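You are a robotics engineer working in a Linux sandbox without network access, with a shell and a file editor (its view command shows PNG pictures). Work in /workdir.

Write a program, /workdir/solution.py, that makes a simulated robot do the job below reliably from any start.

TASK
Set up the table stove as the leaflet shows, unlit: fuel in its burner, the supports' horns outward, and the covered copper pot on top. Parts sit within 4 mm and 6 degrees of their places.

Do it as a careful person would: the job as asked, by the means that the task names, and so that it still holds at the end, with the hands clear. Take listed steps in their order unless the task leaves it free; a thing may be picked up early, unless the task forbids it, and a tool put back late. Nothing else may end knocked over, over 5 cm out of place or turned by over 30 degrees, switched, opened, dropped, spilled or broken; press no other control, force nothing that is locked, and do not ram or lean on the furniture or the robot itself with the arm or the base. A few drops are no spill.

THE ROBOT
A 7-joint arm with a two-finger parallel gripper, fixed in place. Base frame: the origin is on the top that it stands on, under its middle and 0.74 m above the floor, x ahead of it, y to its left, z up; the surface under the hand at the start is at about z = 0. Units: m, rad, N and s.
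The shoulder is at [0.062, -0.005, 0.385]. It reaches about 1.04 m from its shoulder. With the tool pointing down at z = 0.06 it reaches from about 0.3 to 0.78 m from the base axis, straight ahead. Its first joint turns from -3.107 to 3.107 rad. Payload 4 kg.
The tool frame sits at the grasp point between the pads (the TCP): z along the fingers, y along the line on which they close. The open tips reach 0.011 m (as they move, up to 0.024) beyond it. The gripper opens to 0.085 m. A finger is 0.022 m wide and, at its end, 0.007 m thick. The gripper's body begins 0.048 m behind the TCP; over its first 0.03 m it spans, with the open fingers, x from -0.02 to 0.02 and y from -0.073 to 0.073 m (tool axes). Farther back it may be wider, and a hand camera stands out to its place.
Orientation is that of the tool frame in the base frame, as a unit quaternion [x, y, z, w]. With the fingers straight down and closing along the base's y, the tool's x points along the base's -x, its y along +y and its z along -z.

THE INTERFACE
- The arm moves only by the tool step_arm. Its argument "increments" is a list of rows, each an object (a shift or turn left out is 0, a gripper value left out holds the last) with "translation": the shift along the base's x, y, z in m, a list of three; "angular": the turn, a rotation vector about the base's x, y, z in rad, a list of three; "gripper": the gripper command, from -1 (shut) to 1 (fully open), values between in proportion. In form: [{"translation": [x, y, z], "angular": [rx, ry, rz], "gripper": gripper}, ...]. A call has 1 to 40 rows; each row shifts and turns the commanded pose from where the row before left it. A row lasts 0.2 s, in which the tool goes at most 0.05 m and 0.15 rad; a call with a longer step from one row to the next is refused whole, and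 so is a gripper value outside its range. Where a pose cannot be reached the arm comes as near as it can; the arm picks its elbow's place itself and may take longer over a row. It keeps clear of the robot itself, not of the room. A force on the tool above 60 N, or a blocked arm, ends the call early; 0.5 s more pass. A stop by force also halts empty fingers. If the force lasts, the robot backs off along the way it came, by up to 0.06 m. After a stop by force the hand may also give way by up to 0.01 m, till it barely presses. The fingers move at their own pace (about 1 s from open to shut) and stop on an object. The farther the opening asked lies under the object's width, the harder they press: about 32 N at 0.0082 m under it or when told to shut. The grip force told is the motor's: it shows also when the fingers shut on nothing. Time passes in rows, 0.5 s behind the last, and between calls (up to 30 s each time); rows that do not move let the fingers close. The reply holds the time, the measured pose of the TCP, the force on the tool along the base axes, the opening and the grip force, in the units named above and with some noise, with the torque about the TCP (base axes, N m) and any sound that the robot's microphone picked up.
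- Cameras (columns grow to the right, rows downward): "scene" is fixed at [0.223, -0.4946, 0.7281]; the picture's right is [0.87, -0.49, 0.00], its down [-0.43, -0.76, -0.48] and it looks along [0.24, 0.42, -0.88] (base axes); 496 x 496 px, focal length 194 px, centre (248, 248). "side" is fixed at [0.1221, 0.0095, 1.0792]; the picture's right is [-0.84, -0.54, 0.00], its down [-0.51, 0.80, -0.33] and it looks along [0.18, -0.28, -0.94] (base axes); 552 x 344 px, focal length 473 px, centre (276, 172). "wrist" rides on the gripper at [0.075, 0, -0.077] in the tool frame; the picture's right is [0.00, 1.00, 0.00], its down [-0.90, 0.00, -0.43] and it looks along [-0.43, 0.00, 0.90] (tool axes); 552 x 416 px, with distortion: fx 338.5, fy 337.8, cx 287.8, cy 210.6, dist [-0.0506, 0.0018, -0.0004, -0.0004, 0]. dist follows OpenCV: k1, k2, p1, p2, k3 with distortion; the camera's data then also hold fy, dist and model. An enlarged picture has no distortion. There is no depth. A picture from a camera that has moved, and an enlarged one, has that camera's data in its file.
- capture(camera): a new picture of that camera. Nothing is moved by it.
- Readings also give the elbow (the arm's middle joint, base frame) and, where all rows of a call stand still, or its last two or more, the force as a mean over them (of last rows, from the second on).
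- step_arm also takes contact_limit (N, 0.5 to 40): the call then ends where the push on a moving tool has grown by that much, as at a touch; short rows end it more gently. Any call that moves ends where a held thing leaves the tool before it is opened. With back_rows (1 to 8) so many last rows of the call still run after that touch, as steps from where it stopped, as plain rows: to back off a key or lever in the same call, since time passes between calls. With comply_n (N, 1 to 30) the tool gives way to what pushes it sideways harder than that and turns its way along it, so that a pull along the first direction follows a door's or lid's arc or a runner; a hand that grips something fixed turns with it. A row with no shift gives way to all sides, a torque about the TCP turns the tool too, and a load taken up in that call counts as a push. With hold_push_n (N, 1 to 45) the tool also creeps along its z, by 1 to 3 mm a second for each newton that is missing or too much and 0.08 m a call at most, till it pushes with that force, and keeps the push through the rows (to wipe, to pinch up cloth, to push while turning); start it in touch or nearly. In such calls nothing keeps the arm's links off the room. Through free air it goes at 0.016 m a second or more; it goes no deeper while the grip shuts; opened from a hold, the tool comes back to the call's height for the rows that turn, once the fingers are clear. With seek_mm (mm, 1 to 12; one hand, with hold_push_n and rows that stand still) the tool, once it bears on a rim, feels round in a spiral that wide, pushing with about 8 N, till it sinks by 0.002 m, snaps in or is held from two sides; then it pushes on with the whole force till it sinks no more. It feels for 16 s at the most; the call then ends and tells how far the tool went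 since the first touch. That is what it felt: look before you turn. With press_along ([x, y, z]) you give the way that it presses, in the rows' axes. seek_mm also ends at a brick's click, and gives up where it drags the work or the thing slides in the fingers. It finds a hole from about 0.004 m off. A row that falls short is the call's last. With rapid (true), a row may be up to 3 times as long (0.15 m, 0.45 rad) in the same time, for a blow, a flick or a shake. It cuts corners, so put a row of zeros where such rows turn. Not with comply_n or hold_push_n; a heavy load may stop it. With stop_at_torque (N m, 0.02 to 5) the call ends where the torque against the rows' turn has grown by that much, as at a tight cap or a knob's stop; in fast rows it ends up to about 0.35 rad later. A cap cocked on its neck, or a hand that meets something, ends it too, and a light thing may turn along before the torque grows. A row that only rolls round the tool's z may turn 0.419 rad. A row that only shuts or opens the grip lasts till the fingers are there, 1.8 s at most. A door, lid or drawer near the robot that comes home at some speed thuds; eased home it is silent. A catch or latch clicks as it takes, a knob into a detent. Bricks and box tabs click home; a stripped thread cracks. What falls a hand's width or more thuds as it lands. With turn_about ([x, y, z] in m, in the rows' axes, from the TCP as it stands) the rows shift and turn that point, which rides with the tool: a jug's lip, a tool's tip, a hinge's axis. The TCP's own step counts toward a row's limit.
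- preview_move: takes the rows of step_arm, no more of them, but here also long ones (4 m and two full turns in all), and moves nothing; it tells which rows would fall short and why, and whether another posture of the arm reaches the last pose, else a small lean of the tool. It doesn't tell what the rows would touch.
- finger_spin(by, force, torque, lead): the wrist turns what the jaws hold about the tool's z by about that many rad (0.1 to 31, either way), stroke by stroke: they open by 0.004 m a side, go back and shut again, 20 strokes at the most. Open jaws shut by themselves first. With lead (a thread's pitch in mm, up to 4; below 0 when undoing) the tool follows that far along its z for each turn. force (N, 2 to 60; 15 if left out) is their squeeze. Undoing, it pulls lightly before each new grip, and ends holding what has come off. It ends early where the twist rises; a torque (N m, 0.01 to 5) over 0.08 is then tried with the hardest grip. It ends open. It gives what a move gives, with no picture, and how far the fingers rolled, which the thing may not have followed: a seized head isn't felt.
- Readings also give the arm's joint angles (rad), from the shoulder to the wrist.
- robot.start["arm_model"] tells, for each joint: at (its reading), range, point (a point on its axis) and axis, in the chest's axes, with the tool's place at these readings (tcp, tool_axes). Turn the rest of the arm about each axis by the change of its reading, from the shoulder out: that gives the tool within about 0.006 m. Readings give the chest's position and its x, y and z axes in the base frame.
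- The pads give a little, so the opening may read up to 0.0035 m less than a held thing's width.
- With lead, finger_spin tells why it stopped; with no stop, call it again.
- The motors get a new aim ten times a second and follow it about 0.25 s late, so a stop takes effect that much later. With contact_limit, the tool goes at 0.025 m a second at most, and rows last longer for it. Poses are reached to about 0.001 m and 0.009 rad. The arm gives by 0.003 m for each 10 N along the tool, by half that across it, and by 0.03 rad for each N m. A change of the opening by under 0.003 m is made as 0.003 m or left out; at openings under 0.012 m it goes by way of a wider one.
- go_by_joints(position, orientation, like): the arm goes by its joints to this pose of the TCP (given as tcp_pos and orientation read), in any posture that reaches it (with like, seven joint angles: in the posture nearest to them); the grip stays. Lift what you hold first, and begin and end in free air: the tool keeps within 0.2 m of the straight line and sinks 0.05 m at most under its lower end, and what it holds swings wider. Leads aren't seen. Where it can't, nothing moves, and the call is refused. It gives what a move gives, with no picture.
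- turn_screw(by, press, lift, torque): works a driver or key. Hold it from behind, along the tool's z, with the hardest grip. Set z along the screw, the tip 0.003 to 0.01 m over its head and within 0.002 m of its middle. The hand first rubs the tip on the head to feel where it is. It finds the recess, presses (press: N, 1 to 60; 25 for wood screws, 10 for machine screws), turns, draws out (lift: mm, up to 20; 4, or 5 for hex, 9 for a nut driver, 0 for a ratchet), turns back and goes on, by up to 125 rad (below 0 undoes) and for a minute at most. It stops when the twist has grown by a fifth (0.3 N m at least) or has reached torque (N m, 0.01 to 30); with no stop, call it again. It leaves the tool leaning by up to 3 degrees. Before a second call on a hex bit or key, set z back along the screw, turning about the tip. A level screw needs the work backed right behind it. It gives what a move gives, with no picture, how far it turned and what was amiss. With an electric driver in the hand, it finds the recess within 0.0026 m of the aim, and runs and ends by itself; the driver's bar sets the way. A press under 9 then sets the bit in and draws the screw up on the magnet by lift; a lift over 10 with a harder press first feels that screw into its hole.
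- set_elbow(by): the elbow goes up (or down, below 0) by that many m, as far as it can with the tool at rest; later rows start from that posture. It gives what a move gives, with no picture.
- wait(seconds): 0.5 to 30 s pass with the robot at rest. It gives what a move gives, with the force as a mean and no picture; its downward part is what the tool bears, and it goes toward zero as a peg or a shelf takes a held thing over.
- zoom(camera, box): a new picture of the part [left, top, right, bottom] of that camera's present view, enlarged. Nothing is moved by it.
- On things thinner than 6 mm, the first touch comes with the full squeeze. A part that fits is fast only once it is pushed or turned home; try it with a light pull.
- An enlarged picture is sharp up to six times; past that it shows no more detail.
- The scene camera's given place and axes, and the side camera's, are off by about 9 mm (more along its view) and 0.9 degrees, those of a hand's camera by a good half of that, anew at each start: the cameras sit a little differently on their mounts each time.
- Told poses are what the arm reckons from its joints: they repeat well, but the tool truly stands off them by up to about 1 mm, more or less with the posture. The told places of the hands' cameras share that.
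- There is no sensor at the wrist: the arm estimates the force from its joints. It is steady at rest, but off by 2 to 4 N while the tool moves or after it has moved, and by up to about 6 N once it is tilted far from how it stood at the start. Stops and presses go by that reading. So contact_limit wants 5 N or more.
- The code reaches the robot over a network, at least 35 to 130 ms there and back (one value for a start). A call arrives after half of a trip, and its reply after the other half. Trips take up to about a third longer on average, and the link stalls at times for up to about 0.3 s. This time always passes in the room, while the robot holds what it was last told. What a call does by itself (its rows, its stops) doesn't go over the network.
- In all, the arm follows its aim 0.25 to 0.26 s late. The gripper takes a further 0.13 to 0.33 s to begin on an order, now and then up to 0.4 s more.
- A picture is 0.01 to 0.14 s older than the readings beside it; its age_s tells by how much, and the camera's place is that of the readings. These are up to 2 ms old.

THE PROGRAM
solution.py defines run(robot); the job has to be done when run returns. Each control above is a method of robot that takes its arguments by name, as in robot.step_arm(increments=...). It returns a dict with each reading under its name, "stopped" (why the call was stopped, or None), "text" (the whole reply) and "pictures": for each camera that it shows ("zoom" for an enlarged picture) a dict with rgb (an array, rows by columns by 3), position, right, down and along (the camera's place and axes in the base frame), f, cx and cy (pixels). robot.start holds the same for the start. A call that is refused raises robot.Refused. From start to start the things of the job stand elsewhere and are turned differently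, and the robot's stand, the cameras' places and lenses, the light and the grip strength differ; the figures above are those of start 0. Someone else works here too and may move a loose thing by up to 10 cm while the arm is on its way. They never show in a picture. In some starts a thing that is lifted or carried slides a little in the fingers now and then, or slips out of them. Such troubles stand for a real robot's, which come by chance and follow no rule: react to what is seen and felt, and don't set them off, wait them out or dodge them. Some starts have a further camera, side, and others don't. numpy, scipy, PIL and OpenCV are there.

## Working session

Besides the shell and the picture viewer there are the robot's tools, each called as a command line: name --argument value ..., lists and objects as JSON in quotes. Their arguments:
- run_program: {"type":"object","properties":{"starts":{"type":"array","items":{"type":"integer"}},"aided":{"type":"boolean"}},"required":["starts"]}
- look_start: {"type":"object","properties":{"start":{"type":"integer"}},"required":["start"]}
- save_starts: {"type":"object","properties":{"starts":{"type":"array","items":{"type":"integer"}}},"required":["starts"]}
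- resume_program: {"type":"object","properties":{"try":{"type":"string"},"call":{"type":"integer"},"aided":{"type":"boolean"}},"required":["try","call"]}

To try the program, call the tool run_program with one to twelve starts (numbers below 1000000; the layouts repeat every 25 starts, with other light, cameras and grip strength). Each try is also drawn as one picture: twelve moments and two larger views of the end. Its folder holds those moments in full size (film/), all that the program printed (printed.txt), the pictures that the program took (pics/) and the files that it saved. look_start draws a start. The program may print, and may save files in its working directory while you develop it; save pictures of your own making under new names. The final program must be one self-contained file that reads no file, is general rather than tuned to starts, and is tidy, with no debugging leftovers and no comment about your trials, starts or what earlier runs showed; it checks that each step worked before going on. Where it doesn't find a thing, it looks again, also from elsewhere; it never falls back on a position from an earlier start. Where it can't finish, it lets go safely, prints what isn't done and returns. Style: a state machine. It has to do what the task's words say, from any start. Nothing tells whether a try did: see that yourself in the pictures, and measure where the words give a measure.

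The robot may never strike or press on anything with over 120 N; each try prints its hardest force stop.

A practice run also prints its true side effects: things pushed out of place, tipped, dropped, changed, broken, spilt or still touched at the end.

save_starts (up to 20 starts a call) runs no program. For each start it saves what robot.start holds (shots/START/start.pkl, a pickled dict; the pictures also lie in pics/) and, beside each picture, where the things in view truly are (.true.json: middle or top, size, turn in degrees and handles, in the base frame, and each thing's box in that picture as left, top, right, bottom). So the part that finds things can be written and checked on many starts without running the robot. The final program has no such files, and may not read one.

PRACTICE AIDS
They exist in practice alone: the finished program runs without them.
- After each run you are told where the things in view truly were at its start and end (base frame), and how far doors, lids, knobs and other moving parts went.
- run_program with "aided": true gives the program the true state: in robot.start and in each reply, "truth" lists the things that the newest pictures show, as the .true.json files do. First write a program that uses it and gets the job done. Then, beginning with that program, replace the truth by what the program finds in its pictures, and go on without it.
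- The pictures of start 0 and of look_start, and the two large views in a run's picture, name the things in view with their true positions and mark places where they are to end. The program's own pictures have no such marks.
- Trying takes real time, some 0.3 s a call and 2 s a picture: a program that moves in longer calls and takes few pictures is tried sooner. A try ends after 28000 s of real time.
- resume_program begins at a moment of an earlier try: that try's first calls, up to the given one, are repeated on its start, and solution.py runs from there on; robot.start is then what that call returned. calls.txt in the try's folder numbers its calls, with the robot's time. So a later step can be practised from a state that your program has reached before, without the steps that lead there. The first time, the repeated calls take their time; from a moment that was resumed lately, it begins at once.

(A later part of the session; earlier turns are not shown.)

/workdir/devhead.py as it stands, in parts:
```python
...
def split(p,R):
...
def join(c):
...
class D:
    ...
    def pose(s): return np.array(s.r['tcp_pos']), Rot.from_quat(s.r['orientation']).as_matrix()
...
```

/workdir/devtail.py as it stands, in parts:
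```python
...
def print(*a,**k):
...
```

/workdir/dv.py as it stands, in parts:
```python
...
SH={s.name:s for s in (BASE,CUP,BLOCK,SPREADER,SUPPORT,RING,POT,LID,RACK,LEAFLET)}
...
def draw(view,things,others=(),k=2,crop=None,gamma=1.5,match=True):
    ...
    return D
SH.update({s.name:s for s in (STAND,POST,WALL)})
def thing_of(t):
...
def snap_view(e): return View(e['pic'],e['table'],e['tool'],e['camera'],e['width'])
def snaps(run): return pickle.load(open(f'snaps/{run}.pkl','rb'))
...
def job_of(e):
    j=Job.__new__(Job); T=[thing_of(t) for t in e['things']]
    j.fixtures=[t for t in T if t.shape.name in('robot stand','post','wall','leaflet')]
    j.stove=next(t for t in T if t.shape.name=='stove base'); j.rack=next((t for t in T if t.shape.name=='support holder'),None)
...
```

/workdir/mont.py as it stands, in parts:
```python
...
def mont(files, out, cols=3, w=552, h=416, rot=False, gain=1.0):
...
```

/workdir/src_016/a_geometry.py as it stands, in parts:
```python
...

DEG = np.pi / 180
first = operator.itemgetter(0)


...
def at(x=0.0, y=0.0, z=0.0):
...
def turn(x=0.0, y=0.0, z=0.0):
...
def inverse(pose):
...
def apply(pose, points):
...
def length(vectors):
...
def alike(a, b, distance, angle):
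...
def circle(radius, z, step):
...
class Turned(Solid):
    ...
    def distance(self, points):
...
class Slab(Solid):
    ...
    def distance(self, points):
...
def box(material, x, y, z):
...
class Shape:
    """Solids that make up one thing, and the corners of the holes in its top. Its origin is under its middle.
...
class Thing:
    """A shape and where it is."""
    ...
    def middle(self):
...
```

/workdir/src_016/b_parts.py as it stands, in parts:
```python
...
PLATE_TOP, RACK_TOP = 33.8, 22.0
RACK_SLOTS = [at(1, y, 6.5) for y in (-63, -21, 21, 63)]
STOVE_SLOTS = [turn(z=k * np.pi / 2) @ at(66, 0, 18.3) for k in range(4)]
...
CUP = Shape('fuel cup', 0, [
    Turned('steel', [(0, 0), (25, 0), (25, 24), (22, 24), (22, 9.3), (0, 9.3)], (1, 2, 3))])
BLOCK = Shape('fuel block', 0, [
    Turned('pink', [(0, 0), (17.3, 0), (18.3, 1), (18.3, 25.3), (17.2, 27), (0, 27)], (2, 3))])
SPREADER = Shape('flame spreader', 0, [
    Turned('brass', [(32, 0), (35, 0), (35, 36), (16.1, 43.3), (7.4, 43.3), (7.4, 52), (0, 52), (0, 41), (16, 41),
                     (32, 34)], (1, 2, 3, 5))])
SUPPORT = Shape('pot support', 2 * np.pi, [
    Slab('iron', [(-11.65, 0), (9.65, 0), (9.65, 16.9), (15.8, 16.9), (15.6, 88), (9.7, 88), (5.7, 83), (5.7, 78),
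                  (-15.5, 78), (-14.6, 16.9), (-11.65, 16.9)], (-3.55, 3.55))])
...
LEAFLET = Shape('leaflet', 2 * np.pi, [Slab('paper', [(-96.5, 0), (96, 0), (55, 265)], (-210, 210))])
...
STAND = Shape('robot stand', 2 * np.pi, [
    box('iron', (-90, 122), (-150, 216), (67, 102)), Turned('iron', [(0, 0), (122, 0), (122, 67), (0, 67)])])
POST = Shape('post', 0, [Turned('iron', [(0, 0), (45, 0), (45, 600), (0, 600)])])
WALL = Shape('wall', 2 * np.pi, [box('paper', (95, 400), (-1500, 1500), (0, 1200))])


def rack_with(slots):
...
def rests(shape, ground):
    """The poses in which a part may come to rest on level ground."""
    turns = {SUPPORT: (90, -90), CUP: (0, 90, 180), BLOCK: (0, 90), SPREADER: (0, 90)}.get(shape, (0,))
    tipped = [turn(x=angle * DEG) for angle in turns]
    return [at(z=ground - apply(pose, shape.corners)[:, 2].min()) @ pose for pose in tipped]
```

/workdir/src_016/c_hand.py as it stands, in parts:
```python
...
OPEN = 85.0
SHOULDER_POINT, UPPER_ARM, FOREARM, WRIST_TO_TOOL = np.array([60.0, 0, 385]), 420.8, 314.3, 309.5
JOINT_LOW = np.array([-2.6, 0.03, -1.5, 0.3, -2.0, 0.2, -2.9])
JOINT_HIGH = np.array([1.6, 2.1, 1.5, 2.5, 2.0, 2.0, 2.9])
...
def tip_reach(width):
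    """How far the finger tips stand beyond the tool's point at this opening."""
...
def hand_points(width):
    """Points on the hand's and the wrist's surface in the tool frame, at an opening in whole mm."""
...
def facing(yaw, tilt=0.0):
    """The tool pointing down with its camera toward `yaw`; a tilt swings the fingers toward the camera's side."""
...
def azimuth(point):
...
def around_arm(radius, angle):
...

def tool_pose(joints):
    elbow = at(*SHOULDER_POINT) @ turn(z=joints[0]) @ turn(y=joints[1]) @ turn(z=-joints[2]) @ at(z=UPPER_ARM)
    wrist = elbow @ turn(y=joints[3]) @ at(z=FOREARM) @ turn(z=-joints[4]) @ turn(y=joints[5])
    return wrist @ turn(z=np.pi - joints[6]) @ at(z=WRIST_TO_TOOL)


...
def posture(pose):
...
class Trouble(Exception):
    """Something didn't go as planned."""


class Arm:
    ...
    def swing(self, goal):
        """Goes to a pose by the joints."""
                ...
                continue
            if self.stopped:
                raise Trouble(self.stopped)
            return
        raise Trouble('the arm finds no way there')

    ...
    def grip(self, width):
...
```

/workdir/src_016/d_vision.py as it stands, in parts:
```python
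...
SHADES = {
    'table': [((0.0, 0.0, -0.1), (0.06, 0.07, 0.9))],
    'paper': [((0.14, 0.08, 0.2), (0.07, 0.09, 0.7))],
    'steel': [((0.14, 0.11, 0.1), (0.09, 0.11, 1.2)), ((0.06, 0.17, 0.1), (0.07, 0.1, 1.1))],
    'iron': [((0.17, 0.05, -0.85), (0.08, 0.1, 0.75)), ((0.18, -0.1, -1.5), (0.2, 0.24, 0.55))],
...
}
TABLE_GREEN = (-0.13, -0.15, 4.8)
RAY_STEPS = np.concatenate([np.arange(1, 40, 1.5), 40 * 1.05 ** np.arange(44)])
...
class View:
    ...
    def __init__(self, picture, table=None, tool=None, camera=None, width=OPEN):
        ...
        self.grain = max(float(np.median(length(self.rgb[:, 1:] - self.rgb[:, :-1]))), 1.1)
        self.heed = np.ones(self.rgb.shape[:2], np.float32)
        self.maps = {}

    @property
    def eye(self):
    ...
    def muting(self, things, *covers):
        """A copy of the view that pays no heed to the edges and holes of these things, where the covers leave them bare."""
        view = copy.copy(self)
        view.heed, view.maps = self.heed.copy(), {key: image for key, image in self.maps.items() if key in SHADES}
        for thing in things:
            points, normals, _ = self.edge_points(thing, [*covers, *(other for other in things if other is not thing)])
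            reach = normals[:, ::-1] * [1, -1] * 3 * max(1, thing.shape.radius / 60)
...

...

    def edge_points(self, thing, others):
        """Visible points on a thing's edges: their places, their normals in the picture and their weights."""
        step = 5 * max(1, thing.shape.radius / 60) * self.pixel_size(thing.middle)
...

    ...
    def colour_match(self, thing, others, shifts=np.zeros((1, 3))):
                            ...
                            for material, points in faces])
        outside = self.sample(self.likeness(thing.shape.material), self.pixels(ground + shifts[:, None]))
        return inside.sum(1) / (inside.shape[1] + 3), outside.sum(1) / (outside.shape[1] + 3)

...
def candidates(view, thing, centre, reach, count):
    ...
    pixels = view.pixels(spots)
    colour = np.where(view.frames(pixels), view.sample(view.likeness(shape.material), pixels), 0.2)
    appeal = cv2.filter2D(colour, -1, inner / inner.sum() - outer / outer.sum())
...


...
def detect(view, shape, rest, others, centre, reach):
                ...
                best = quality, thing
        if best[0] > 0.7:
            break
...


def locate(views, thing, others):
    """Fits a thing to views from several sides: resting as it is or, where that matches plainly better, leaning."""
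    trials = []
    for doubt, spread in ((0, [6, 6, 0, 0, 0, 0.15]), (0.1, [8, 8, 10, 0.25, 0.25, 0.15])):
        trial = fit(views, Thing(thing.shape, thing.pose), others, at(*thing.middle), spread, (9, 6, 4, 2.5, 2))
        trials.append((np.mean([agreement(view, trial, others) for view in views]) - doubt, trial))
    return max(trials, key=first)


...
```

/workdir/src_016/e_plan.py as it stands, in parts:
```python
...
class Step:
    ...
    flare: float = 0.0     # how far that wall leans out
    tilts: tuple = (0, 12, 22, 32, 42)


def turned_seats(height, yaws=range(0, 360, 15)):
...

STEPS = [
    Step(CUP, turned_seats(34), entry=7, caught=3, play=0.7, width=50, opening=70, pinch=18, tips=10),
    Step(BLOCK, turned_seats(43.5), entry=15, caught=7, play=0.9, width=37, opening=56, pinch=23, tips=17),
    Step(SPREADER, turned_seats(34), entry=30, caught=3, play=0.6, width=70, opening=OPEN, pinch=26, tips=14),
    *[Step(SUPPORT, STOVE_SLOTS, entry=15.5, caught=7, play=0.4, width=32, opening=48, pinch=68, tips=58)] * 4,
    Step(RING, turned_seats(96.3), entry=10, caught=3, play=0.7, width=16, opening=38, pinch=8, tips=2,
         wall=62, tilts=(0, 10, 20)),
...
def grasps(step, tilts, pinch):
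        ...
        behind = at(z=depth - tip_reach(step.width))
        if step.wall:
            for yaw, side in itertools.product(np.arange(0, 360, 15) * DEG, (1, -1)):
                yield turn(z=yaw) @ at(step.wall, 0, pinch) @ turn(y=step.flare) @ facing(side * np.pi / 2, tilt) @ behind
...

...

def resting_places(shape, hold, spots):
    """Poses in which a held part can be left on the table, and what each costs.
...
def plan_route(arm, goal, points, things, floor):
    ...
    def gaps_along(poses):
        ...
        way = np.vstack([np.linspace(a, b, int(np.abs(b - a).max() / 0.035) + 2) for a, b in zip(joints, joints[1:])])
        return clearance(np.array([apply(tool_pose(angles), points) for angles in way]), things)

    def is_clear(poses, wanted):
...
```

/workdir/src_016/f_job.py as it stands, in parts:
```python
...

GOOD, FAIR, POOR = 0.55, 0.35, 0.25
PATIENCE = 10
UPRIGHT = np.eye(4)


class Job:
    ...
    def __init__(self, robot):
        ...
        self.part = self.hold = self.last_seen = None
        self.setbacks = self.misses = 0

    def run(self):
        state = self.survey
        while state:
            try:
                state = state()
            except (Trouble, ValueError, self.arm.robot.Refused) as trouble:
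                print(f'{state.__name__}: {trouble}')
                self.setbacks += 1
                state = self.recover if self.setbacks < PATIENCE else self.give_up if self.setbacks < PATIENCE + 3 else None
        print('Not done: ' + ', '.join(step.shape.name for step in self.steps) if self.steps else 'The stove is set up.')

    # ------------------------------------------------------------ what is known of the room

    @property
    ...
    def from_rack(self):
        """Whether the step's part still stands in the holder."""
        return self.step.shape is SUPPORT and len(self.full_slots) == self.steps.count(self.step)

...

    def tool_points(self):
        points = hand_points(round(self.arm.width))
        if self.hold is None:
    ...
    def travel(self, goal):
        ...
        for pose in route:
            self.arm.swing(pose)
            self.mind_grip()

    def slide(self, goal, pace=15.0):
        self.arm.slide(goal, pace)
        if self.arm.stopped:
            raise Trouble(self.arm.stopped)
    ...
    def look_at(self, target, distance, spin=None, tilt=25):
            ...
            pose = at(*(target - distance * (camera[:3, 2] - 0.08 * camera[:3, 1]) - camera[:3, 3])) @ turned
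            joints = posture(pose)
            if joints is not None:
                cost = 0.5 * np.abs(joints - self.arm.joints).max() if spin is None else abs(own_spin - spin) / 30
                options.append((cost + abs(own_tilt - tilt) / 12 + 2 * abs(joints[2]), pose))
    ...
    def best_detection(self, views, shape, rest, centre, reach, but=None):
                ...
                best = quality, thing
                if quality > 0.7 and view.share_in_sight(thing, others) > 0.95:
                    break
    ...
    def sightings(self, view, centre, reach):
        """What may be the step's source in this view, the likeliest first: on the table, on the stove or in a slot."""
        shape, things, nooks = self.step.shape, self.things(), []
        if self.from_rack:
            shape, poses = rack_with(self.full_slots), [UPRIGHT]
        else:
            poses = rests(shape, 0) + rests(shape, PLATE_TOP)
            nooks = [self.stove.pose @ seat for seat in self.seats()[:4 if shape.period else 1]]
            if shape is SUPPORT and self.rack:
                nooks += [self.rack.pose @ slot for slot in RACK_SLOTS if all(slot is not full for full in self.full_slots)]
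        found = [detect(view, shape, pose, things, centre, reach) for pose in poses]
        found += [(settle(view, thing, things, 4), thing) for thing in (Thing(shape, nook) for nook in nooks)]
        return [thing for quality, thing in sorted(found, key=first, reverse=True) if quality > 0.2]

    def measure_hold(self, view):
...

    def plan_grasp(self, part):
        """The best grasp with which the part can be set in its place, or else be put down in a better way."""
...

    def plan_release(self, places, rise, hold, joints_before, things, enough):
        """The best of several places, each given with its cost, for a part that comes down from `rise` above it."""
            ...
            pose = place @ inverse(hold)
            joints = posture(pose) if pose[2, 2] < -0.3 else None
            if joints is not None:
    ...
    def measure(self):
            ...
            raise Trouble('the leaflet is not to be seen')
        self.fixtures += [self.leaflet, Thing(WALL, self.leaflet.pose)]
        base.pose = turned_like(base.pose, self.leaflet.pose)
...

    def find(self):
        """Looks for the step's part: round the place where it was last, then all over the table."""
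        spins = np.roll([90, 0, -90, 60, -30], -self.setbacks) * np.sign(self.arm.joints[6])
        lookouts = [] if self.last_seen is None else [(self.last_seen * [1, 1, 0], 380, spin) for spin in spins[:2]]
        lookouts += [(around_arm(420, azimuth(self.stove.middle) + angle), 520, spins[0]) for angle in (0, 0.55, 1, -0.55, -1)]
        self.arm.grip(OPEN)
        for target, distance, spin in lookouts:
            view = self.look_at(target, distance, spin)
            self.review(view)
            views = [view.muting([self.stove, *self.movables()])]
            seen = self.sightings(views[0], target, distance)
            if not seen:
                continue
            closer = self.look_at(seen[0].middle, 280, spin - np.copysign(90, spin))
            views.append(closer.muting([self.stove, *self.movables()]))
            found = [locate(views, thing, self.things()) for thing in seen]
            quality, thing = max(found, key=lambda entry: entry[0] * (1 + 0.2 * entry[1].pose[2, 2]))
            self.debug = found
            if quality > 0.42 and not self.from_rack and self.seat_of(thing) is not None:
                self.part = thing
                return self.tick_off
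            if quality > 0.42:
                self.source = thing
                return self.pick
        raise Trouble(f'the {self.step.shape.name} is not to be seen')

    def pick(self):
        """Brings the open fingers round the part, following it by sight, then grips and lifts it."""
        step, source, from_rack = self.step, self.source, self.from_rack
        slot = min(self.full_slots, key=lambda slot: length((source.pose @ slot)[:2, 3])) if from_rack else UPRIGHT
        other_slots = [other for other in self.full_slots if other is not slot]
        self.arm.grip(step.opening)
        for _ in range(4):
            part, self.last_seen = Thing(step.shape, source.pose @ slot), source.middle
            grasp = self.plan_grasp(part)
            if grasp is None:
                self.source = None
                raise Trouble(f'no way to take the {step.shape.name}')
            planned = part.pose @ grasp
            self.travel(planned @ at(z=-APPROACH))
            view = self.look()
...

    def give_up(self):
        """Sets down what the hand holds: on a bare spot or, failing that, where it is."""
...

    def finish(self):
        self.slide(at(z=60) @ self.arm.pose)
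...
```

```bash
cd /workdir && python - <<'E'
import re
def sub(f,a,b,n=1):
    s=open('src/'+f).read(); assert s.count(a)>=1,(f,a); assert n!=1 or s.count(a)==1,(f,a,s.count(a)); open('src/'+f,'w').write(s.replace(a,b))
# ---- parts
sub('b_parts.py',"""WALL = Shape('wall', 2 * np.pi, [box('paper', (95, 400), (-1500, 1500), (0, 1200))])
""","""
# The table's corners, and the walls behind it and at its end, as seen from the leaflet.
TABLE_LOW, TABLE_HIGH = np.array([-690, -560, 0]), np.array([95, 900, 0])
WALLS = Shape('walls', 2 * np.pi, [box('paper', (TABLE_HIGH[0], 400), (-900, 1500), (0, 1200)),
                                   box('paper', (-1500, 400), (-900, TABLE_LOW[1]), (0, 1200))])
""")
sub('b_parts.py','''    turns = {SUPPORT: (90, -90), CUP: (0, 90, 180), BLOCK: (0, 90), SPREADER: (0, 90)}.get(shape, (0,))
    tipped = [turn(x=angle * DEG) for angle in turns]
''','''    turns = {CUP: [(90, 0), (180, 0)], BLOCK: [(90, 0)], SPREADER: [(90, 0), (150, 0)],
             SUPPORT: [(90, 0), (-90, 0), (0, 90), (0, -90)]}
    tipped = [turn(x * DEG, y * DEG) for x, y in [(0, 0), *turns.get(shape, [])]]
''')
# ---- hand
sub('c_hand.py','''def tool_pose(joints):
    elbow = at(*SHOULDER_POINT) @ turn(z=joints[0]) @ turn(y=joints[1]) @ turn(z=-joints[2]) @ at(z=UPPER_ARM)
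    wrist = elbow @ turn(y=joints[3]) @ at(z=FOREARM) @ turn(z=-joints[4]) @ turn(y=joints[5])
''','''def elbow_pose(joints):
    return at(*SHOULDER_POINT) @ turn(z=joints[0]) @ turn(y=joints[1]) @ turn(z=-joints[2]) @ at(z=UPPER_ARM)


def elbow_points(joints):
    return elbow_pose(joints)[:3, 3] + ELBOW_RING


def tool_pose(joints):
    wrist = elbow_pose(joints) @ turn(y=joints[3]) @ at(z=FOREARM) @ turn(z=-joints[4]) @ turn(y=joints[5])
''')
sub('c_hand.py','''JOINT_LOW = np''','''ELBOW_RING = circle(65, 0, 35)[:, :3]
JOINT_LOW = np''')
sub('c_hand.py','''    """Something didn't go as planned."""
''','''    """Something didn't go as planned. The greater its weight, the fewer times it is borne."""

    def __init__(self, message, weight=1):
        super().__init__(message)
        self.weight = weight
''')
sub('c_hand.py','''            if self.stopped:
                raise Trouble(self.stopped)
            return
''','''            return
''')
# ---- vision
sub('d_vision.py','''        self.heed = np.ones(self.rgb.shape[:2], np.float32)
''','''        self.heed = np.ones(self.rgb.shape[:2], np.float32)
        self.bare = self.heed.copy()
''')
sub('d_vision.py','''        """A copy of the view that pays no heed to the edges and holes of these things, where the covers leave them bare."""
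        view = copy.copy(self)
        view.heed, view.maps = self.heed.copy(), {key: image for key, image in self.maps.items() if key in SHADES}
        for thing in things:
''','''        """A copy of the view that pays no heed to these things, where the covers leave them in sight."""
        view = copy.copy(self)
        view.heed, view.bare = self.heed.copy(), self.bare.copy()
        view.maps = {key: image for key, image in self.maps.items() if key in SHADES}
        for thing in things:
            for solid in thing.shape.solids:
                corners = self.pixels(apply(thing.pose, solid.corners(10)))
                cv2.fillConvexPoly(view.bare, cv2.convexHull(corners.round().astype(np.int32)), 0)
''')
sub('d_vision.py','''    def edge_points(self, thing, others):
''','''    def novelty(self, material):
        """The likeness to a material; on a muted thing it counts only near edges that are not that thing's own."""
        if self.bare.all():
            return self.likeness(material)
        edges = self.edginess(2).reshape(self.size[1], 8, -1).max(1)
        return self.likeness(material) * np.maximum(self.bare, np.clip(4 * cv2.blur(edges, (21, 21)) - 0.8, 0, 1))

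    def edge_points(self, thing, others):
''')
sub('d_vision.py','''        outside = self.sample(self.likeness(thing.shape.material), self.pixels(ground + shifts[:, None]))
''','''        around = self.pixels(ground + shifts[:, None])
        outside = self.sample(self.likeness(thing.shape.material), around) * self.sample(self.bare, around)
''')
sub('d_vision.py',"view.sample(view.likeness(shape.material), pixels), 0.2)","view.sample(view.novelty(shape.material), pixels), 0.2)")
sub('d_vision.py','''def locate(views, thing, others):
    """Fits a thing to views from several sides: resting as it is or, where that matches plainly better, leaning."""
    trials = []
    for doubt, spread in ((0, [6, 6, 0, 0, 0, 0.15]), (0.1, [8, 8, 10, 0.25, 0.25, 0.15])):
        trial = fit(views, Thing(thing.shape, thing.pose), others, at(*thing.middle), spread, (9, 6, 4, 2.5, 2))
        trials.append((np.mean([agreement(view, trial, others) for view in views]) - doubt, trial))
    return max(trials, key=first)
''','''def locate(views, seen, others):
    """Fits what the first view suggests to all views: resting as it was seen or, if that is plainly better, leaning.

    Gives how well each trial matches, and the thing, best first.
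    """

    def refined(thing, leaning, windows=(9, 6, 4, 2.5, 2)):
        spread = [8, 8, 10, 0.25, 0.25, 0.15] if leaning else [6, 6, 0, 0, 0, 0.15]
        trial = fit(views, Thing(thing.shape, thing.pose), others, at(*thing.middle), spread, windows)
        gap = min(trial.bottom, *(other.distance(trial.corners).min() for other in others))
        doubt = 0.07 * leaning + 0.03 * max(abs(gap) - 2, 0)
        return np.mean([agreement(view, trial, others) for view in views]) - doubt, trial, leaning

    def tipped(thing, axes, lift=0):
        moved = Thing(thing.shape, at(*thing.middle) @ axes @ at(*-thing.middle) @ thing.pose)
        sight = views[0].eye - thing.middle
        return Thing(thing.shape, at(*sight / sight[2] * (thing.bottom - moved.bottom + lift)) @ moved.pose)

    found = sorted((refined(thing, False) for thing in seen), key=first, reverse=True)
    if found[0][0] < SURE:
        leans = [(turn(*(0.35 * direction)), 0) for direction in circle(1, 0, 1)[:, :3]] + [(UPRIGHT, 0), (UPRIGHT, 20)]
        found += [refined(tipped(thing, *lean), True) for thing in seen[:3] for lean in leans]
    _, best, leaning = max(found, key=first)
    if best.shape is SUPPORT:
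        found += [refined(tipped(best, turn(*np.pi * axis)), leaning, (4, 2.5, 2)) for axis in best.pose[:3, :3].T]
    return sorted((entry[:2] for entry in found), key=first, reverse=True)
''')
sub('d_vision.py','''TABLE_GREEN = ''','''SURE, GOOD, FAIR, POOR = 0.7, 0.55, 0.35, 0.25  # how well a thing matches a picture
TABLE_GREEN = ''')
sub('d_vision.py',"if best[0] > 0.7:","if best[0] > SURE:")
sub('f_job.py','''GOOD, FAIR, POOR = 0.55, 0.35, 0.25
PATIENCE = 10
UPRIGHT = np.eye(4)
''','''PATIENCE = 12
''')
sub('a_geometry.py','''DEG = np.pi / 180
''','''DEG = np.pi / 180
UPRIGHT = np.eye(4)
''')
sub('f_job.py',"if quality > 0.7 and","if quality > SURE and")
sub('f_job.py',"Thing(WALL, ","Thing(WALLS, ")
sub('f_job.py','''        shape, things, nooks = self.step.shape, self.things(), []
        if self.from_rack:
            shape, poses = rack_with(self.full_slots), [UPRIGHT]
        else:
            poses = rests(shape, 0) + rests(shape, PLATE_TOP)
            nooks = [self.stove.pose @ seat for seat in self.seats()[:4 if shape.period else 1]]
            if shape is SUPPORT and self.rack:
                nooks += [self.rack.pose @ slot for slot in RACK_SLOTS if all(slot is not full for full in self.full_slots)]
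        found = [detect(view, shape, pose, things, centre, reach) for pose in poses]
        found += [(settle(view, thing, things, 4), thing) for thing in (Thing(shape, nook) for nook in nooks)]
        return [thing for quality, thing in sorted(found, key=first, reverse=True) if quality > 0.2]
''','''        shape, things = rack_with(self.full_slots) if self.from_rack else self.step.shape, self.things()
        found = [detect(view, shape, rest, things, centre, reach) for rest in rests(shape, 0)]
        if not self.from_rack:
            nooks = [self.stove.pose @ seat for seat in self.seats()[:4 if shape.period else 1]]
            on_stove = rests(shape, PLATE_TOP) + [at(z=nooks[0][2, 3] + self.step.caught)]
            found += [detect(view, shape, rest, things, self.stove.middle, 100) for rest in on_stove]
            if shape is SUPPORT and self.rack:
                nooks += [self.rack.pose @ slot for slot in RACK_SLOTS if all(slot is not full for full in self.full_slots)]
            found += [(settle(view, thing, things, 4), thing) for thing in (Thing(shape, nook) for nook in nooks)]
        return [thing for quality, thing in sorted(found, key=first, reverse=True)
                if quality > POOR and length(self.on_table(thing.middle, 0) - thing.middle * [1, 1, 0]) < 10]
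''')
sub('f_job.py','''    def tool_points(self):
''','''    def on_table(self, point, margin):
        """The nearest spot of the table that lies this far in from its edges."""
        inset = np.array([margin, margin, 0])
        seen = np.clip(apply(inverse(self.leaflet.pose), point), TABLE_LOW + inset, TABLE_HIGH - inset)
        return apply(self.leaflet.pose, seen)

    def tool_points(self):
''')
s=open('dv.py').read()
s=s.replace("SH.update({s.name:s for s in (STAND,POST,WALL)})","SH.update({s.name:s for s in (STAND,POST,WALLS)}); SH['wall']=WALLS")
s=s.replace("'post','wall','leaflet')]","'post','walls','leaflet')]; j.leaflet=next(t for t in T if t.shape is LEAFLET); j.barred=[]")
open('dv.py','w').write(s)
E
./build.sh; cat s1.log s2.log; ls -la snaps | grep 016
```

```text
-rw-r--r--  1 agent agent 30423315 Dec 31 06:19 016_start201.pkl
-rw-r--r--  1 agent agent 24198110 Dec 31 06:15 016_start204.pkl
-rw-r--r--  1 agent agent 11749282 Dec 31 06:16 016_start205.pkl
-rw-r--r--  1 agent agent 16591313 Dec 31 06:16 016_start206.pkl
-rw-r--r--  1 agent agent 11749282 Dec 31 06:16 016_start210.pkl
```

```bash
cd /workdir && cat > sub.py <<'E'
def sub(f,a,b,n=1):
    s=open('src/'+f).read(); assert s.count(a)>=1,(f,a); assert n!=1 or s.count(a)==1,(f,a,s.count(a)); open('src/'+f,'w').write(s.replace(a,b))
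def between(f,a,b,new):
    s=open('src/'+f).read(); i=s.index(a); j=s.index(b,i); open('src/'+f,'w').write(s[:i]+new+s[j:])
E
python - <<'E'
from sub import *
sub('e_plan.py','''    tilts: tuple = (0, 12, 22, 32, 42)
''','''    tilts: tuple = (0, 12, 22, 32, 42)
    yaws: tuple = tuple(range(0, 360, 15))
''')
sub('e_plan.py','''STEPS = [
''','''BY_EDGES = Step(SUPPORT, STOVE_SLOTS, entry=15.5, caught=7, play=0.4, width=32, opening=48, pinch=68, tips=58, yaws=(90, 270))
BY_FACES = dataclasses.replace(BY_EDGES, width=6.5, opening=26, yaws=(0, 180))
STEPS = [
''')
sub('e_plan.py','''    *[Step(SUPPORT, STOVE_SLOTS, entry=15.5, caught=7, play=0.4, width=32, opening=48, pinch=68, tips=58)] * 4,
''','''    *[BY_EDGES] * 4,
''')
between('e_plan.py','''        if step.wall:
            for yaw, side''','def resting_places','''        for yaw in np.multiply(step.yaws, DEG):
            if step.wall:
                for side in (1, -1):
                    yield turn(z=yaw) @ at(step.wall, 0, pinch) @ turn(y=step.flare) @ facing(side * np.pi / 2, tilt) @ behind
            else:
                yield at(z=pinch) @ facing(yaw, tilt) @ behind


def fallen_grasps(step, part):
    """Grasps for a part that has fallen over, as deep as the ground under it allows."""
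    for share in (1, 0.75, 0.5):
        for grasp in grasps(step, range(0, 181, 15), share * step.pinch):
            pose = part.pose @ grasp
            if pose[2, 2] < -0.45 and abs(pose[2, 1]) < (0.72 if step.shape is SUPPORT else 0.1):
                deep = pose @ at(z=6)
                lift = max(part.bottom + 1.5 - apply(deep, hand_points(round(step.width)))[:, 2].min(), 0)
                if lift < 16:
                    yield inverse(part.pose) @ at(z=lift) @ deep


def touches(part):
    """Tool poses at which the shut fingers' tips bear on the part's top, and what each costs."""
    for along in (0, -0.3, 0.3, -0.6, 0.6):
        spot = (part.middle + along * part.shape.reach * part.pose[:3, 2]) * [1, 1, 0]
        plumb = spot + np.outer(np.arange(0, 150), [0, 0, 1])
        for top in plumb[part.distance(plumb) < 0.5][-1:]:
            for yaw, tilt in itertools.product(np.arange(0, 360, 30) * DEG, np.array([0, 15, -15, 30, -30, 45, -45]) * DEG):
                yield 3 * abs(along), at(*top) @ at(z=11 * abs(np.sin(tilt))) @ facing(yaw, tilt) @ at(z=-tip_reach(0))


def ways_out(part, things):
    """Shifts over the table that are free for the part, and what each costs: the more room they win, the less."""

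    def room(shift):
        points = apply(part.pose, part.shape.outline) + shift
        return np.min([thing.distance(points) for thing in things], 0)

    for shift in circle(60, 0, 24)[:, :3]:
        if min(room(share * shift).min() for share in (0.15, 0.3, 0.5, 0.75, 1)) > min(room(0).min(), 2) - 2:
            out_of_reach = abs(length((part.middle + shift - SHOULDER_POINT)[:2]) - 450)
            yield (out_of_reach / 4 - np.minimum(room(shift), 100).mean() - min(room(shift).min(), 50)) / 10, shift


''')
sub('e_plan.py','''        return clearance(np.array([apply(tool_pose(angles), points) for angles in way]), things)
''','''        return clearance(np.array([[*apply(tool_pose(angles), points), *elbow_points(angles)] for angles in way]), things)
'''.replace("[*apply(tool_pose(angles), points), *elbow_points(angles)]","np.vstack([apply(tool_pose(angles), points), elbow_points(angles)])"))
# ---- job
between('f_job.py','''        self.setbacks = self.misses = 0
''','''    # ------------------------------------------------------------ what is known''','''        self.setbacks = self.misses = 0
        self.barred = []

    def run(self):
        state, last_resorts = self.survey, iter([self.put_aside, self.let_down, self.back_off])
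        while state:
            try:
                state = state()
            except (Trouble, ValueError, self.arm.robot.Refused) as trouble:
                print(f'{state.__name__}: {trouble}')
                self.setbacks += getattr(trouble, 'weight', 1)
                state = self.recover if self.setbacks < PATIENCE else next(last_resorts, None)
        print('Not done: ' + ', '.join(step.shape.name for step in self.steps) if self.steps else 'The stove is set up.')

''')
sub('f_job.py',"len(self.full_slots) == self.steps.count(self.step)","len(self.full_slots) == sum(step.shape is SUPPORT for step in self.steps)")
sub('f_job.py','''    def tool_points(self):
''','''    def joints_at(self, pose):
        """The joints for a pose, unless the elbow has no room there or the arm has been stopped on its way to it."""
        joints = posture(pose)
        if joints is None or any(alike(pose, other, 80, 0.6) for other in self.barred):
            return None
        return joints if clearance(elbow_points(joints), self.fixtures) > 15 else None

    def tool_points(self):
''')
sub('f_job.py','''            self.arm.swing(pose)
            self.mind_grip()
''','''            self.arm.swing(pose)
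            self.mind_grip()
            if self.arm.stopped:
                self.barred += [pose, goal]
                raise Trouble(self.arm.stopped, 4)
''')
sub('f_job.py','''            joints = posture(pose)
            if joints is not None:
                cost = 0.5''','''            joints = self.joints_at(pose)
            if joints is not None:
                cost = 0.5''')
sub('f_job.py',"joints = posture(pose) if pose[2, 2] < -0.3 else None","joints = self.joints_at(pose) if pose[2, 2] < -0.3 else None")
between('f_job.py','''    def plan_grasp(self, part):''','''    def plan_release(''','''    def choose_grasp(self, part):
        """The best grasp with which the part can be set in its place, or else be put down in a better way."""
        ways_to_hold = (BY_EDGES, BY_FACES) if part.shape is SUPPORT else (self.step,)
        for plan_next, step in itertools.product((self.plan_place, self.plan_rest), ways_to_hold):
            self.steps[0] = step
            grasp = self.plan_grasp(part, plan_next)
            if grasp is not None:
                return grasp
        return None

    def plan_grasp(self, part, plan_next):
        step, things, others = self.step, self.things(), self.things(self.source)
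        options = []
        for grasp in grasps(step, step.tilts, step.pinch) if part.pose[2, 2] > 0.85 else fallen_grasps(step, part):
            pose = part.pose @ grasp
            joints = self.joints_at(pose)
            if joints is not None:
                options.append((awkwardness(pose, joints, self.arm.joints), grasp))

        def rate(grasp):
            pose = part.pose @ grasp
            way = along_way(hand_points(round(step.opening)), pose @ at(z=-APPROACH), pose)
            if posture(pose @ at(z=-APPROACH)) is None or posture(at(z=60) @ pose) is None or clearance(way, things).min() < 1.5:
                return np.inf
            return tightness(clearance(way, others).min(), 1.5) + plan_next(inverse(grasp), posture(pose), others, 2)[1]

        return cheapest(options, rate, 14)[0]

    def plan_drag(self, part):
        """Where to press on the part, and the shift that takes it into the open."""
        others, options = self.things(part), []
        shifts = [(cost, shift) for cost, shift in ways_out(part, others) if self.is_on_table(part.middle + shift, 60)]
        for cost, pose in touches(part):
            joints = self.joints_at(pose)
            if joints is not None:
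                cost += awkwardness(pose, joints, self.arm.joints)
                options += [(cost + further, (pose, shift)) for further, shift in sorted(shifts, key=first)[:5]]

        def rate(option):
            pose, shift = option
            ends = [at(z=45) @ pose, at(*shift) @ pose, at(*shift) @ at(z=45) @ pose]
            if any(posture(end) is None for end in ends):
                return np.inf
            return tightness(min(clearance(along_way(hand_points(0), pose, end), others).min() for end in ends), 2)

        return cheapest(options, rate, 8)[0]

''')
between('f_job.py','''    def on_table(self''','''    def joints_at(''','''    def table_spot(self, point, margin):
        """The nearest spot of the table that lies this far in from its edges."""
        inset = np.array([margin, margin, 0])
        seen = np.clip(apply(inverse(self.leaflet.pose), point), TABLE_LOW + inset, TABLE_HIGH - inset)
        return apply(self.leaflet.pose, seen)

    def is_on_table(self, point, margin=0):
        return length((self.table_spot(point, margin) - point)[:2]) < 1

''')
sub('f_job.py','''        return [thing for quality, thing in sorted(found, key=first, reverse=True)
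                if quality > POOR and length(self.on_table(thing.middle, 0) - thing.middle * [1, 1, 0]) < 10]
''','''        found.sort(key=first, reverse=True)
        return [thing for quality, thing in found if quality > POOR and self.is_on_table(thing.middle)]
''')
between('f_job.py','''    def find(self):''','''            planned = part.pose @ grasp''','''    def find(self):
        """Looks for the step's part: round the place where it was last, then all over the table."""
        spins = np.roll([90, 0, -90, 60, -30], -self.setbacks) * np.sign(self.arm.joints[6])
        lookouts = [] if self.last_seen is None else [(self.last_seen, 380, spin) for spin in spins[:2]]
        lookouts += [(around_arm(420, azimuth(self.stove.middle) + angle), 520, spins[0]) for angle in (0, 0.55, 1, -0.55, -1)]
        self.arm.grip(OPEN)
        for target, distance, spin in lookouts:
            target = self.table_spot(target, 120)
            view = self.look_at(target, distance, spin)
            self.review(view)
            views = [view.muting([self.stove, *self.movables()])]
            seen = self.sightings(views[0], target, distance)
            if not seen:
                continue
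            views.append(self.look_at(seen[0].middle, 280, spin - np.copysign(90, spin)).muting([self.stove, *self.movables()]))
            found = locate(views, seen, self.things())
            quality, thing = max(found, key=lambda entry: entry[0] * (1 + 0.1 * entry[1].pose[2, 2]))
            self.debug = found
            if quality > LIKELY and not self.from_rack and self.seat_of(thing) is not None:
                self.part = thing
                return self.tick_off
            if quality > LIKELY:
                self.source = thing
                return self.pick
        raise Trouble(f'the {self.step.shape.name} is not to be seen', 3)

    def drag(self):
        """Draws a part that the fingers can't get round into the open, with their shut tips pressed on it."""
        part = self.source
        plan = None if self.from_rack else self.plan_drag(part)
        if plan is None:
            self.source = None
            raise Trouble(f'no way to take the {self.step.shape.name}', 3)
        pose, shift = plan
        self.arm.grip(0)
        self.travel(at(z=45) @ pose)
        self.source, self.last_seen = None, part.middle + shift
        self.lower(49, 8)
        self.arm.slide(at(*shift) @ self.arm.pose, pace=4, hold_push_n=8, press_along=[0, 0, -1])
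        self.slide(at(z=45) @ self.arm.pose)
        raise Trouble(f'the {self.step.shape.name} had to be drawn into the open')

    def pick(self):
        """Brings the open fingers round the part, following it by sight, then grips and lifts it."""
        source, from_rack = self.source, self.from_rack
        slot = min(self.full_slots, key=lambda slot: length((source.pose @ slot)[:2, 3])) if from_rack else UPRIGHT
        other_slots = [other for other in self.full_slots if other is not slot]
        for _ in range(4):
            part, self.last_seen = Thing(self.step.shape, source.pose @ slot), source.middle
            grasp, step = self.choose_grasp(part), self.step
            if grasp is None:
                return self.drag
            self.arm.grip(step.opening)
''')
between('f_job.py','''    def give_up(self):''','''    def finish(self):''','''    def put_aside(self):
        """Gives up, and leaves what the hand holds on a bare spot."""
        if self.hold is not None and self.is_gripping():
            self.slide(at(z=25) @ self.arm.pose)
            self.put_down()
        return self.back_off

    def let_down(self):
        """Gives up, and sets what the hand holds down where it is."""
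        if self.hold is not None and self.is_gripping():
            self.lower(Thing(self.part.shape, self.arm.pose @ self.hold).bottom + 5, 8)
            self.let_go()
        return self.back_off

''')
sub('d_vision.py',"SURE, GOOD, FAIR, POOR = 0.7, 0.55, 0.35, 0.25","SURE, GOOD, LIKELY, FAIR, POOR = 0.7, 0.55, 0.45, 0.35, 0.25")
E
./build.sh; cat s1.log s2.log; ls -la snaps | grep 016
cat > t_find.py <<'E'
from dv import *
I=[]
for a in sys.argv[1:]:
    run,ii=a.split(':'); S={e['i']:e for e in snaps(run)}; F=[i for i in S if S[i]['state']=='find']; 
    if not ii: print(run,F); continue
    for p in ii.split(','):
        i=int(p.split('+')[0]); k=int(p.split('+')[1]) if '+' in p else F[F.index(i)+1]
        e=S[i]; j=job_of(e); v=snap_view(e); v2=snap_view(S[k])
        V=[x.muting([j.stove,*j.movables()]) for x in (v,v2)]; t0=time.time()
        seen=j.sightings(V[0],j.last_seen*[1,1,0],380)
        print(run,i,k,[(round(float(agreement(V[0],t,j.things())),2),t.middle.round().astype(int).tolist()) for t in seen[:4]],len(seen),'%.1fs'%(time.time()-t0))
        if not seen: continue
        t0=time.time(); R=locate(V,seen,j.things()); U=[]
        for q,t in R:
            if len(U)<3 and not any(alike(t.pose,u.pose,3,.1) for u in U): U.append(t); print('   ',round(q,2),t.middle.round(),t.pose[2,:3].round(2),[(round(float(x.edge_match(t,j.things())),2),round(float(x.colour_match(t,j.things())[0][0]),2)) for x in V],'%.1fs'%(time.time()-t0))
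        I+=[draw(x,[R[0][1]],j.things(),k=3,crop=70) for x in V]
if I: mont(I,'v/a.png',4 if len(I)<9 else 6,300,300)
E
```

```text
-rw-r--r--  1 agent agent 30423315 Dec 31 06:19 016_start201.pkl
-rw-r--r--  1 agent agent 24198110 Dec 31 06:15 016_start204.pkl
-rw-r--r--  1 agent agent 11749282 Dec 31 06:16 016_start205.pkl
-rw-r--r--  1 agent agent 16591313 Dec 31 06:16 016_start206.pkl
-rw-r--r--  1 agent agent 11749282 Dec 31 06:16 016_start210.pkl
```

```bash
cd /workdir; sleep 500; cat s1.log s2.log; ls -la snaps | grep 016
```

```text
-rw-r--r--  1 agent agent 30423315 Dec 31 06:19 016_start201.pkl
-rw-r--r--  1 agent agent 89884171 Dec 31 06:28 016_start202.pkl
-rw-r--r--  1 agent agent 24198110 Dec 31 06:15 016_start204.pkl
-rw-r--r--  1 agent agent 11749282 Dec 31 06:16 016_start205.pkl
-rw-r--r--  1 agent agent 40793446 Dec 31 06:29 016_start206.pkl
-rw-r--r--  1 agent agent 44252239 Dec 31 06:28 016_start210.pkl
-rw-r--r--  1 agent agent 78131354 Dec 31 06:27 016_start212.pkl
```

```bash
cd /workdir && python t_find.py 016_start201:154 016_start202:121+123 016_start206:92 016_start212:129+132 016_start210:170 2>&1 | cut -c1-220;  python t_find.py 016_start202: 016_start212: 016_start210: 016_start206: | cut -c1-200
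```

```text
016_start201 154 157 [(0.7, [18, -248, 4]), (0.63, [18, -249, 4]), (0.38, [24, -237, 16]), (0.28, [27, -237, 44])] 5 21.5s
    0.72 [  20. -249.   22.] [ 0.11  0.96 -0.25] [(0.79, 0.93), (0.79, 0.95)] 3.2s
    0.72 [  21. -249.   20.] [-0.04  0.98 -0.2 ] [(0.79, 0.93), (0.78, 0.95)] 3.2s
    0.7 [  20. -249.   22.] [-0.06  0.96 -0.27] [(0.78, 0.94), (0.79, 0.95)] 3.2s
016_start202 121 123 [] 0 17.8s
016_start206 92 95 [(0.63, [203, 71, 26]), (0.5, [211, 71, 35]), (0.42, [194, 71, 26])] 3 3.9s
    0.73 [203.  71.  26.] [ 0.    0.5  -0.87] [(0.64, 0.63), (0.85, 0.71)] 0.3s
    0.51 [210.  71.  35.] [0. 1. 0.] [(0.55, 0.64), (0.54, 0.62)] 0.3s
    0.43 [195.  70.  26.] [0. 0. 1.] [(0.47, 0.57), (0.58, 0.52)] 0.3s
016_start212 129 132 [(0.3, [455, 181, 78]), (0.29, [456, 176, 69])] 2 18.2s
    0.17 [456. 181.  78.] [ 0.  0. -1.] [(0.3, 0.62), (0.12, 0.4)] 1.9s
    0.17 [455. 181.  78.] [0. 0. 1.] [(0.3, 0.62), (0.15, 0.3)] 2.0s
    0.16 [454. 181.  78.] [-0.08  0.4   0.91] [(0.15, 0.79), (0.31, 0.7)] 2.0s
Traceback (most recent call last):
  File "/workdir/t_find.py", line 7, in <module>
    i=int(p.split('+')[0]); k=int(p.split('+')[1]) if '+' in p else F[F.index(i)+1]
                                                                      ~~~~~~~^^^
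ValueError: 170 is not in list
016_start202 [80, 82, 121, 123, 125, 127, 129, 131, 133, 136, 138, 142, 145, 148, 150, 153, 155, 157, 159, 162, 164, 166, 170, 172, 174, 176, 178, 180, 182, 185, 187, 189, 191, 195, 197, 200, 203, 205
016_start212 [38, 41, 129, 132, 134, 136, 139, 141, 143, 145, 148, 150, 154, 156, 158, 160, 162, 165, 167, 172, 174, 176, 178, 180, 182, 186, 188, 191, 195, 198, 200, 202, 204, 206, 210, 212, 215, 220
016_start210 [57, 59, 169, 172, 177, 180, 185, 187, 192, 194, 199, 202, 207, 210, 215, 218, 223, 225, 230, 232]
016_start206 [82, 85, 87, 89, 92, 95, 105, 108, 110, 113, 120, 123, 132, 135, 137, 139, 148, 151, 162, 165, 174, 176, 186, 189, 199, 202]
```

View /workdir/v/a.png

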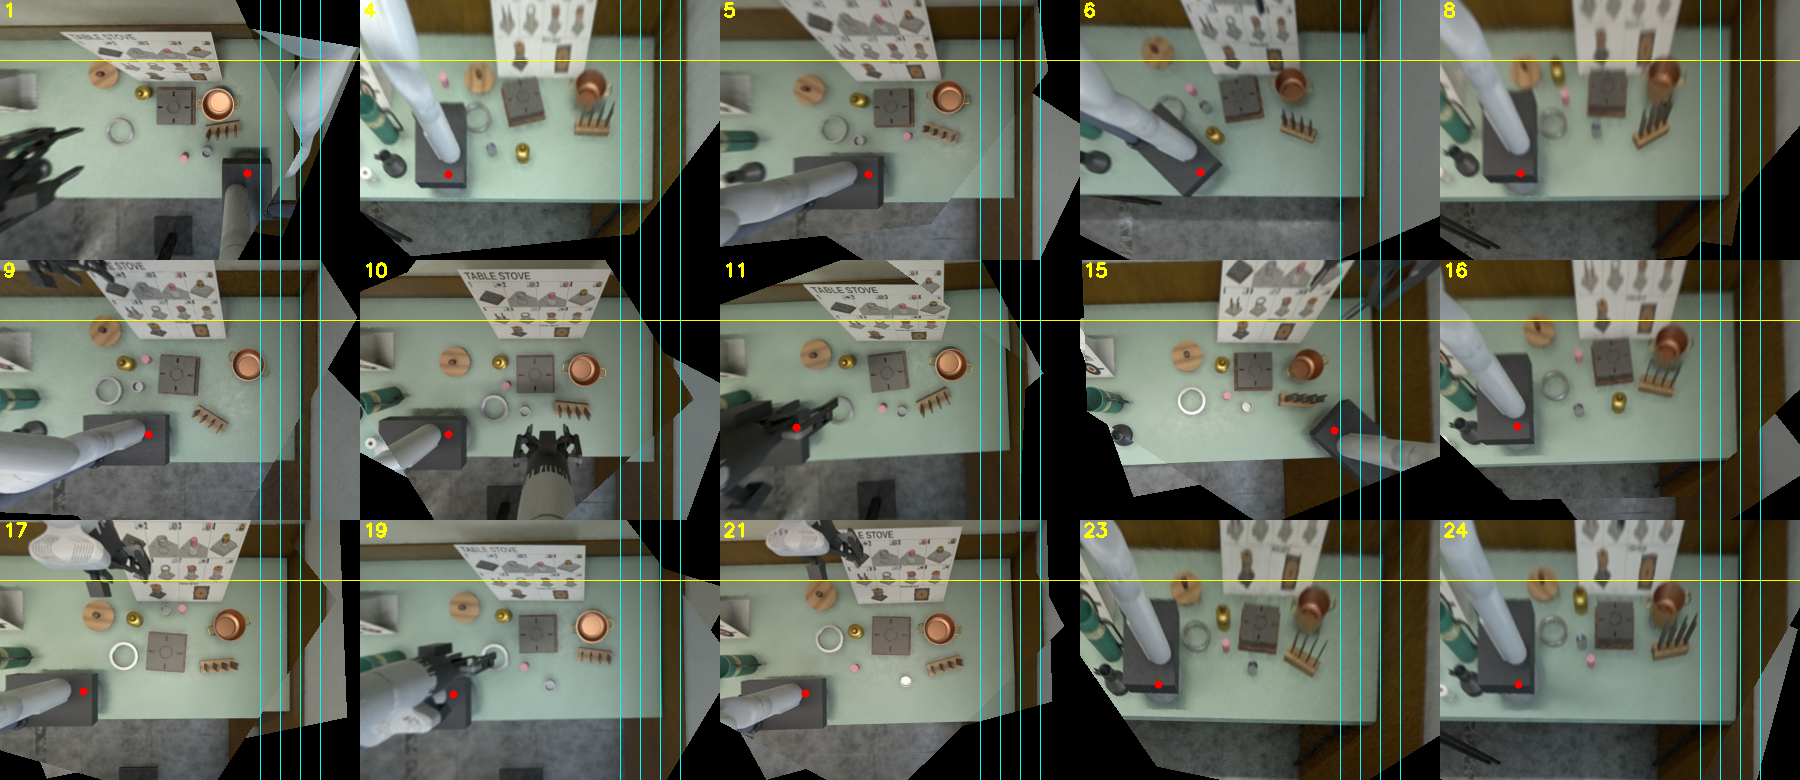

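```bash
cd /workdir && cat > t_cand.py <<'E'
from dv import *
I=[]
for a in sys.argv[1:]:
    run,ii=a.split(':'); S={e['i']:e for e in snaps(run)}
    for i in eval('np.r_['+ii+']'):
        e=S[i]; j=job_of(e); v=snap_view(e).muting([j.stove,*j.movables()]); sh=j.step.shape
        im=draw(v,[j.stove],j.things(j.stove),k=1)
        for r,c in zip(rests(sh,0),[(255,0,0),(0,255,0),(0,200,0),(0,0,255),(0,0,200)]):
            for n,p in enumerate(candidates(v,Thing(sh,r),j.last_seen,380,3)):
                cv2.circle(im,tuple(v.pixels(p+[0,0,Thing(sh,r).middle[2]]).astype(int)),9-3*n,c,1)
        I+=[im,cv2.cvtColor((255*v.likeness(sh.material)).astype(np.uint8),8),cv2.cvtColor((255*v.novelty(sh.material)).astype(np.uint8),8)]
mont(I,'v/a.png',3,552,416)
E
python t_cand.py 016_start202:121 016_start212:129,134
```

```text
(no output)
```

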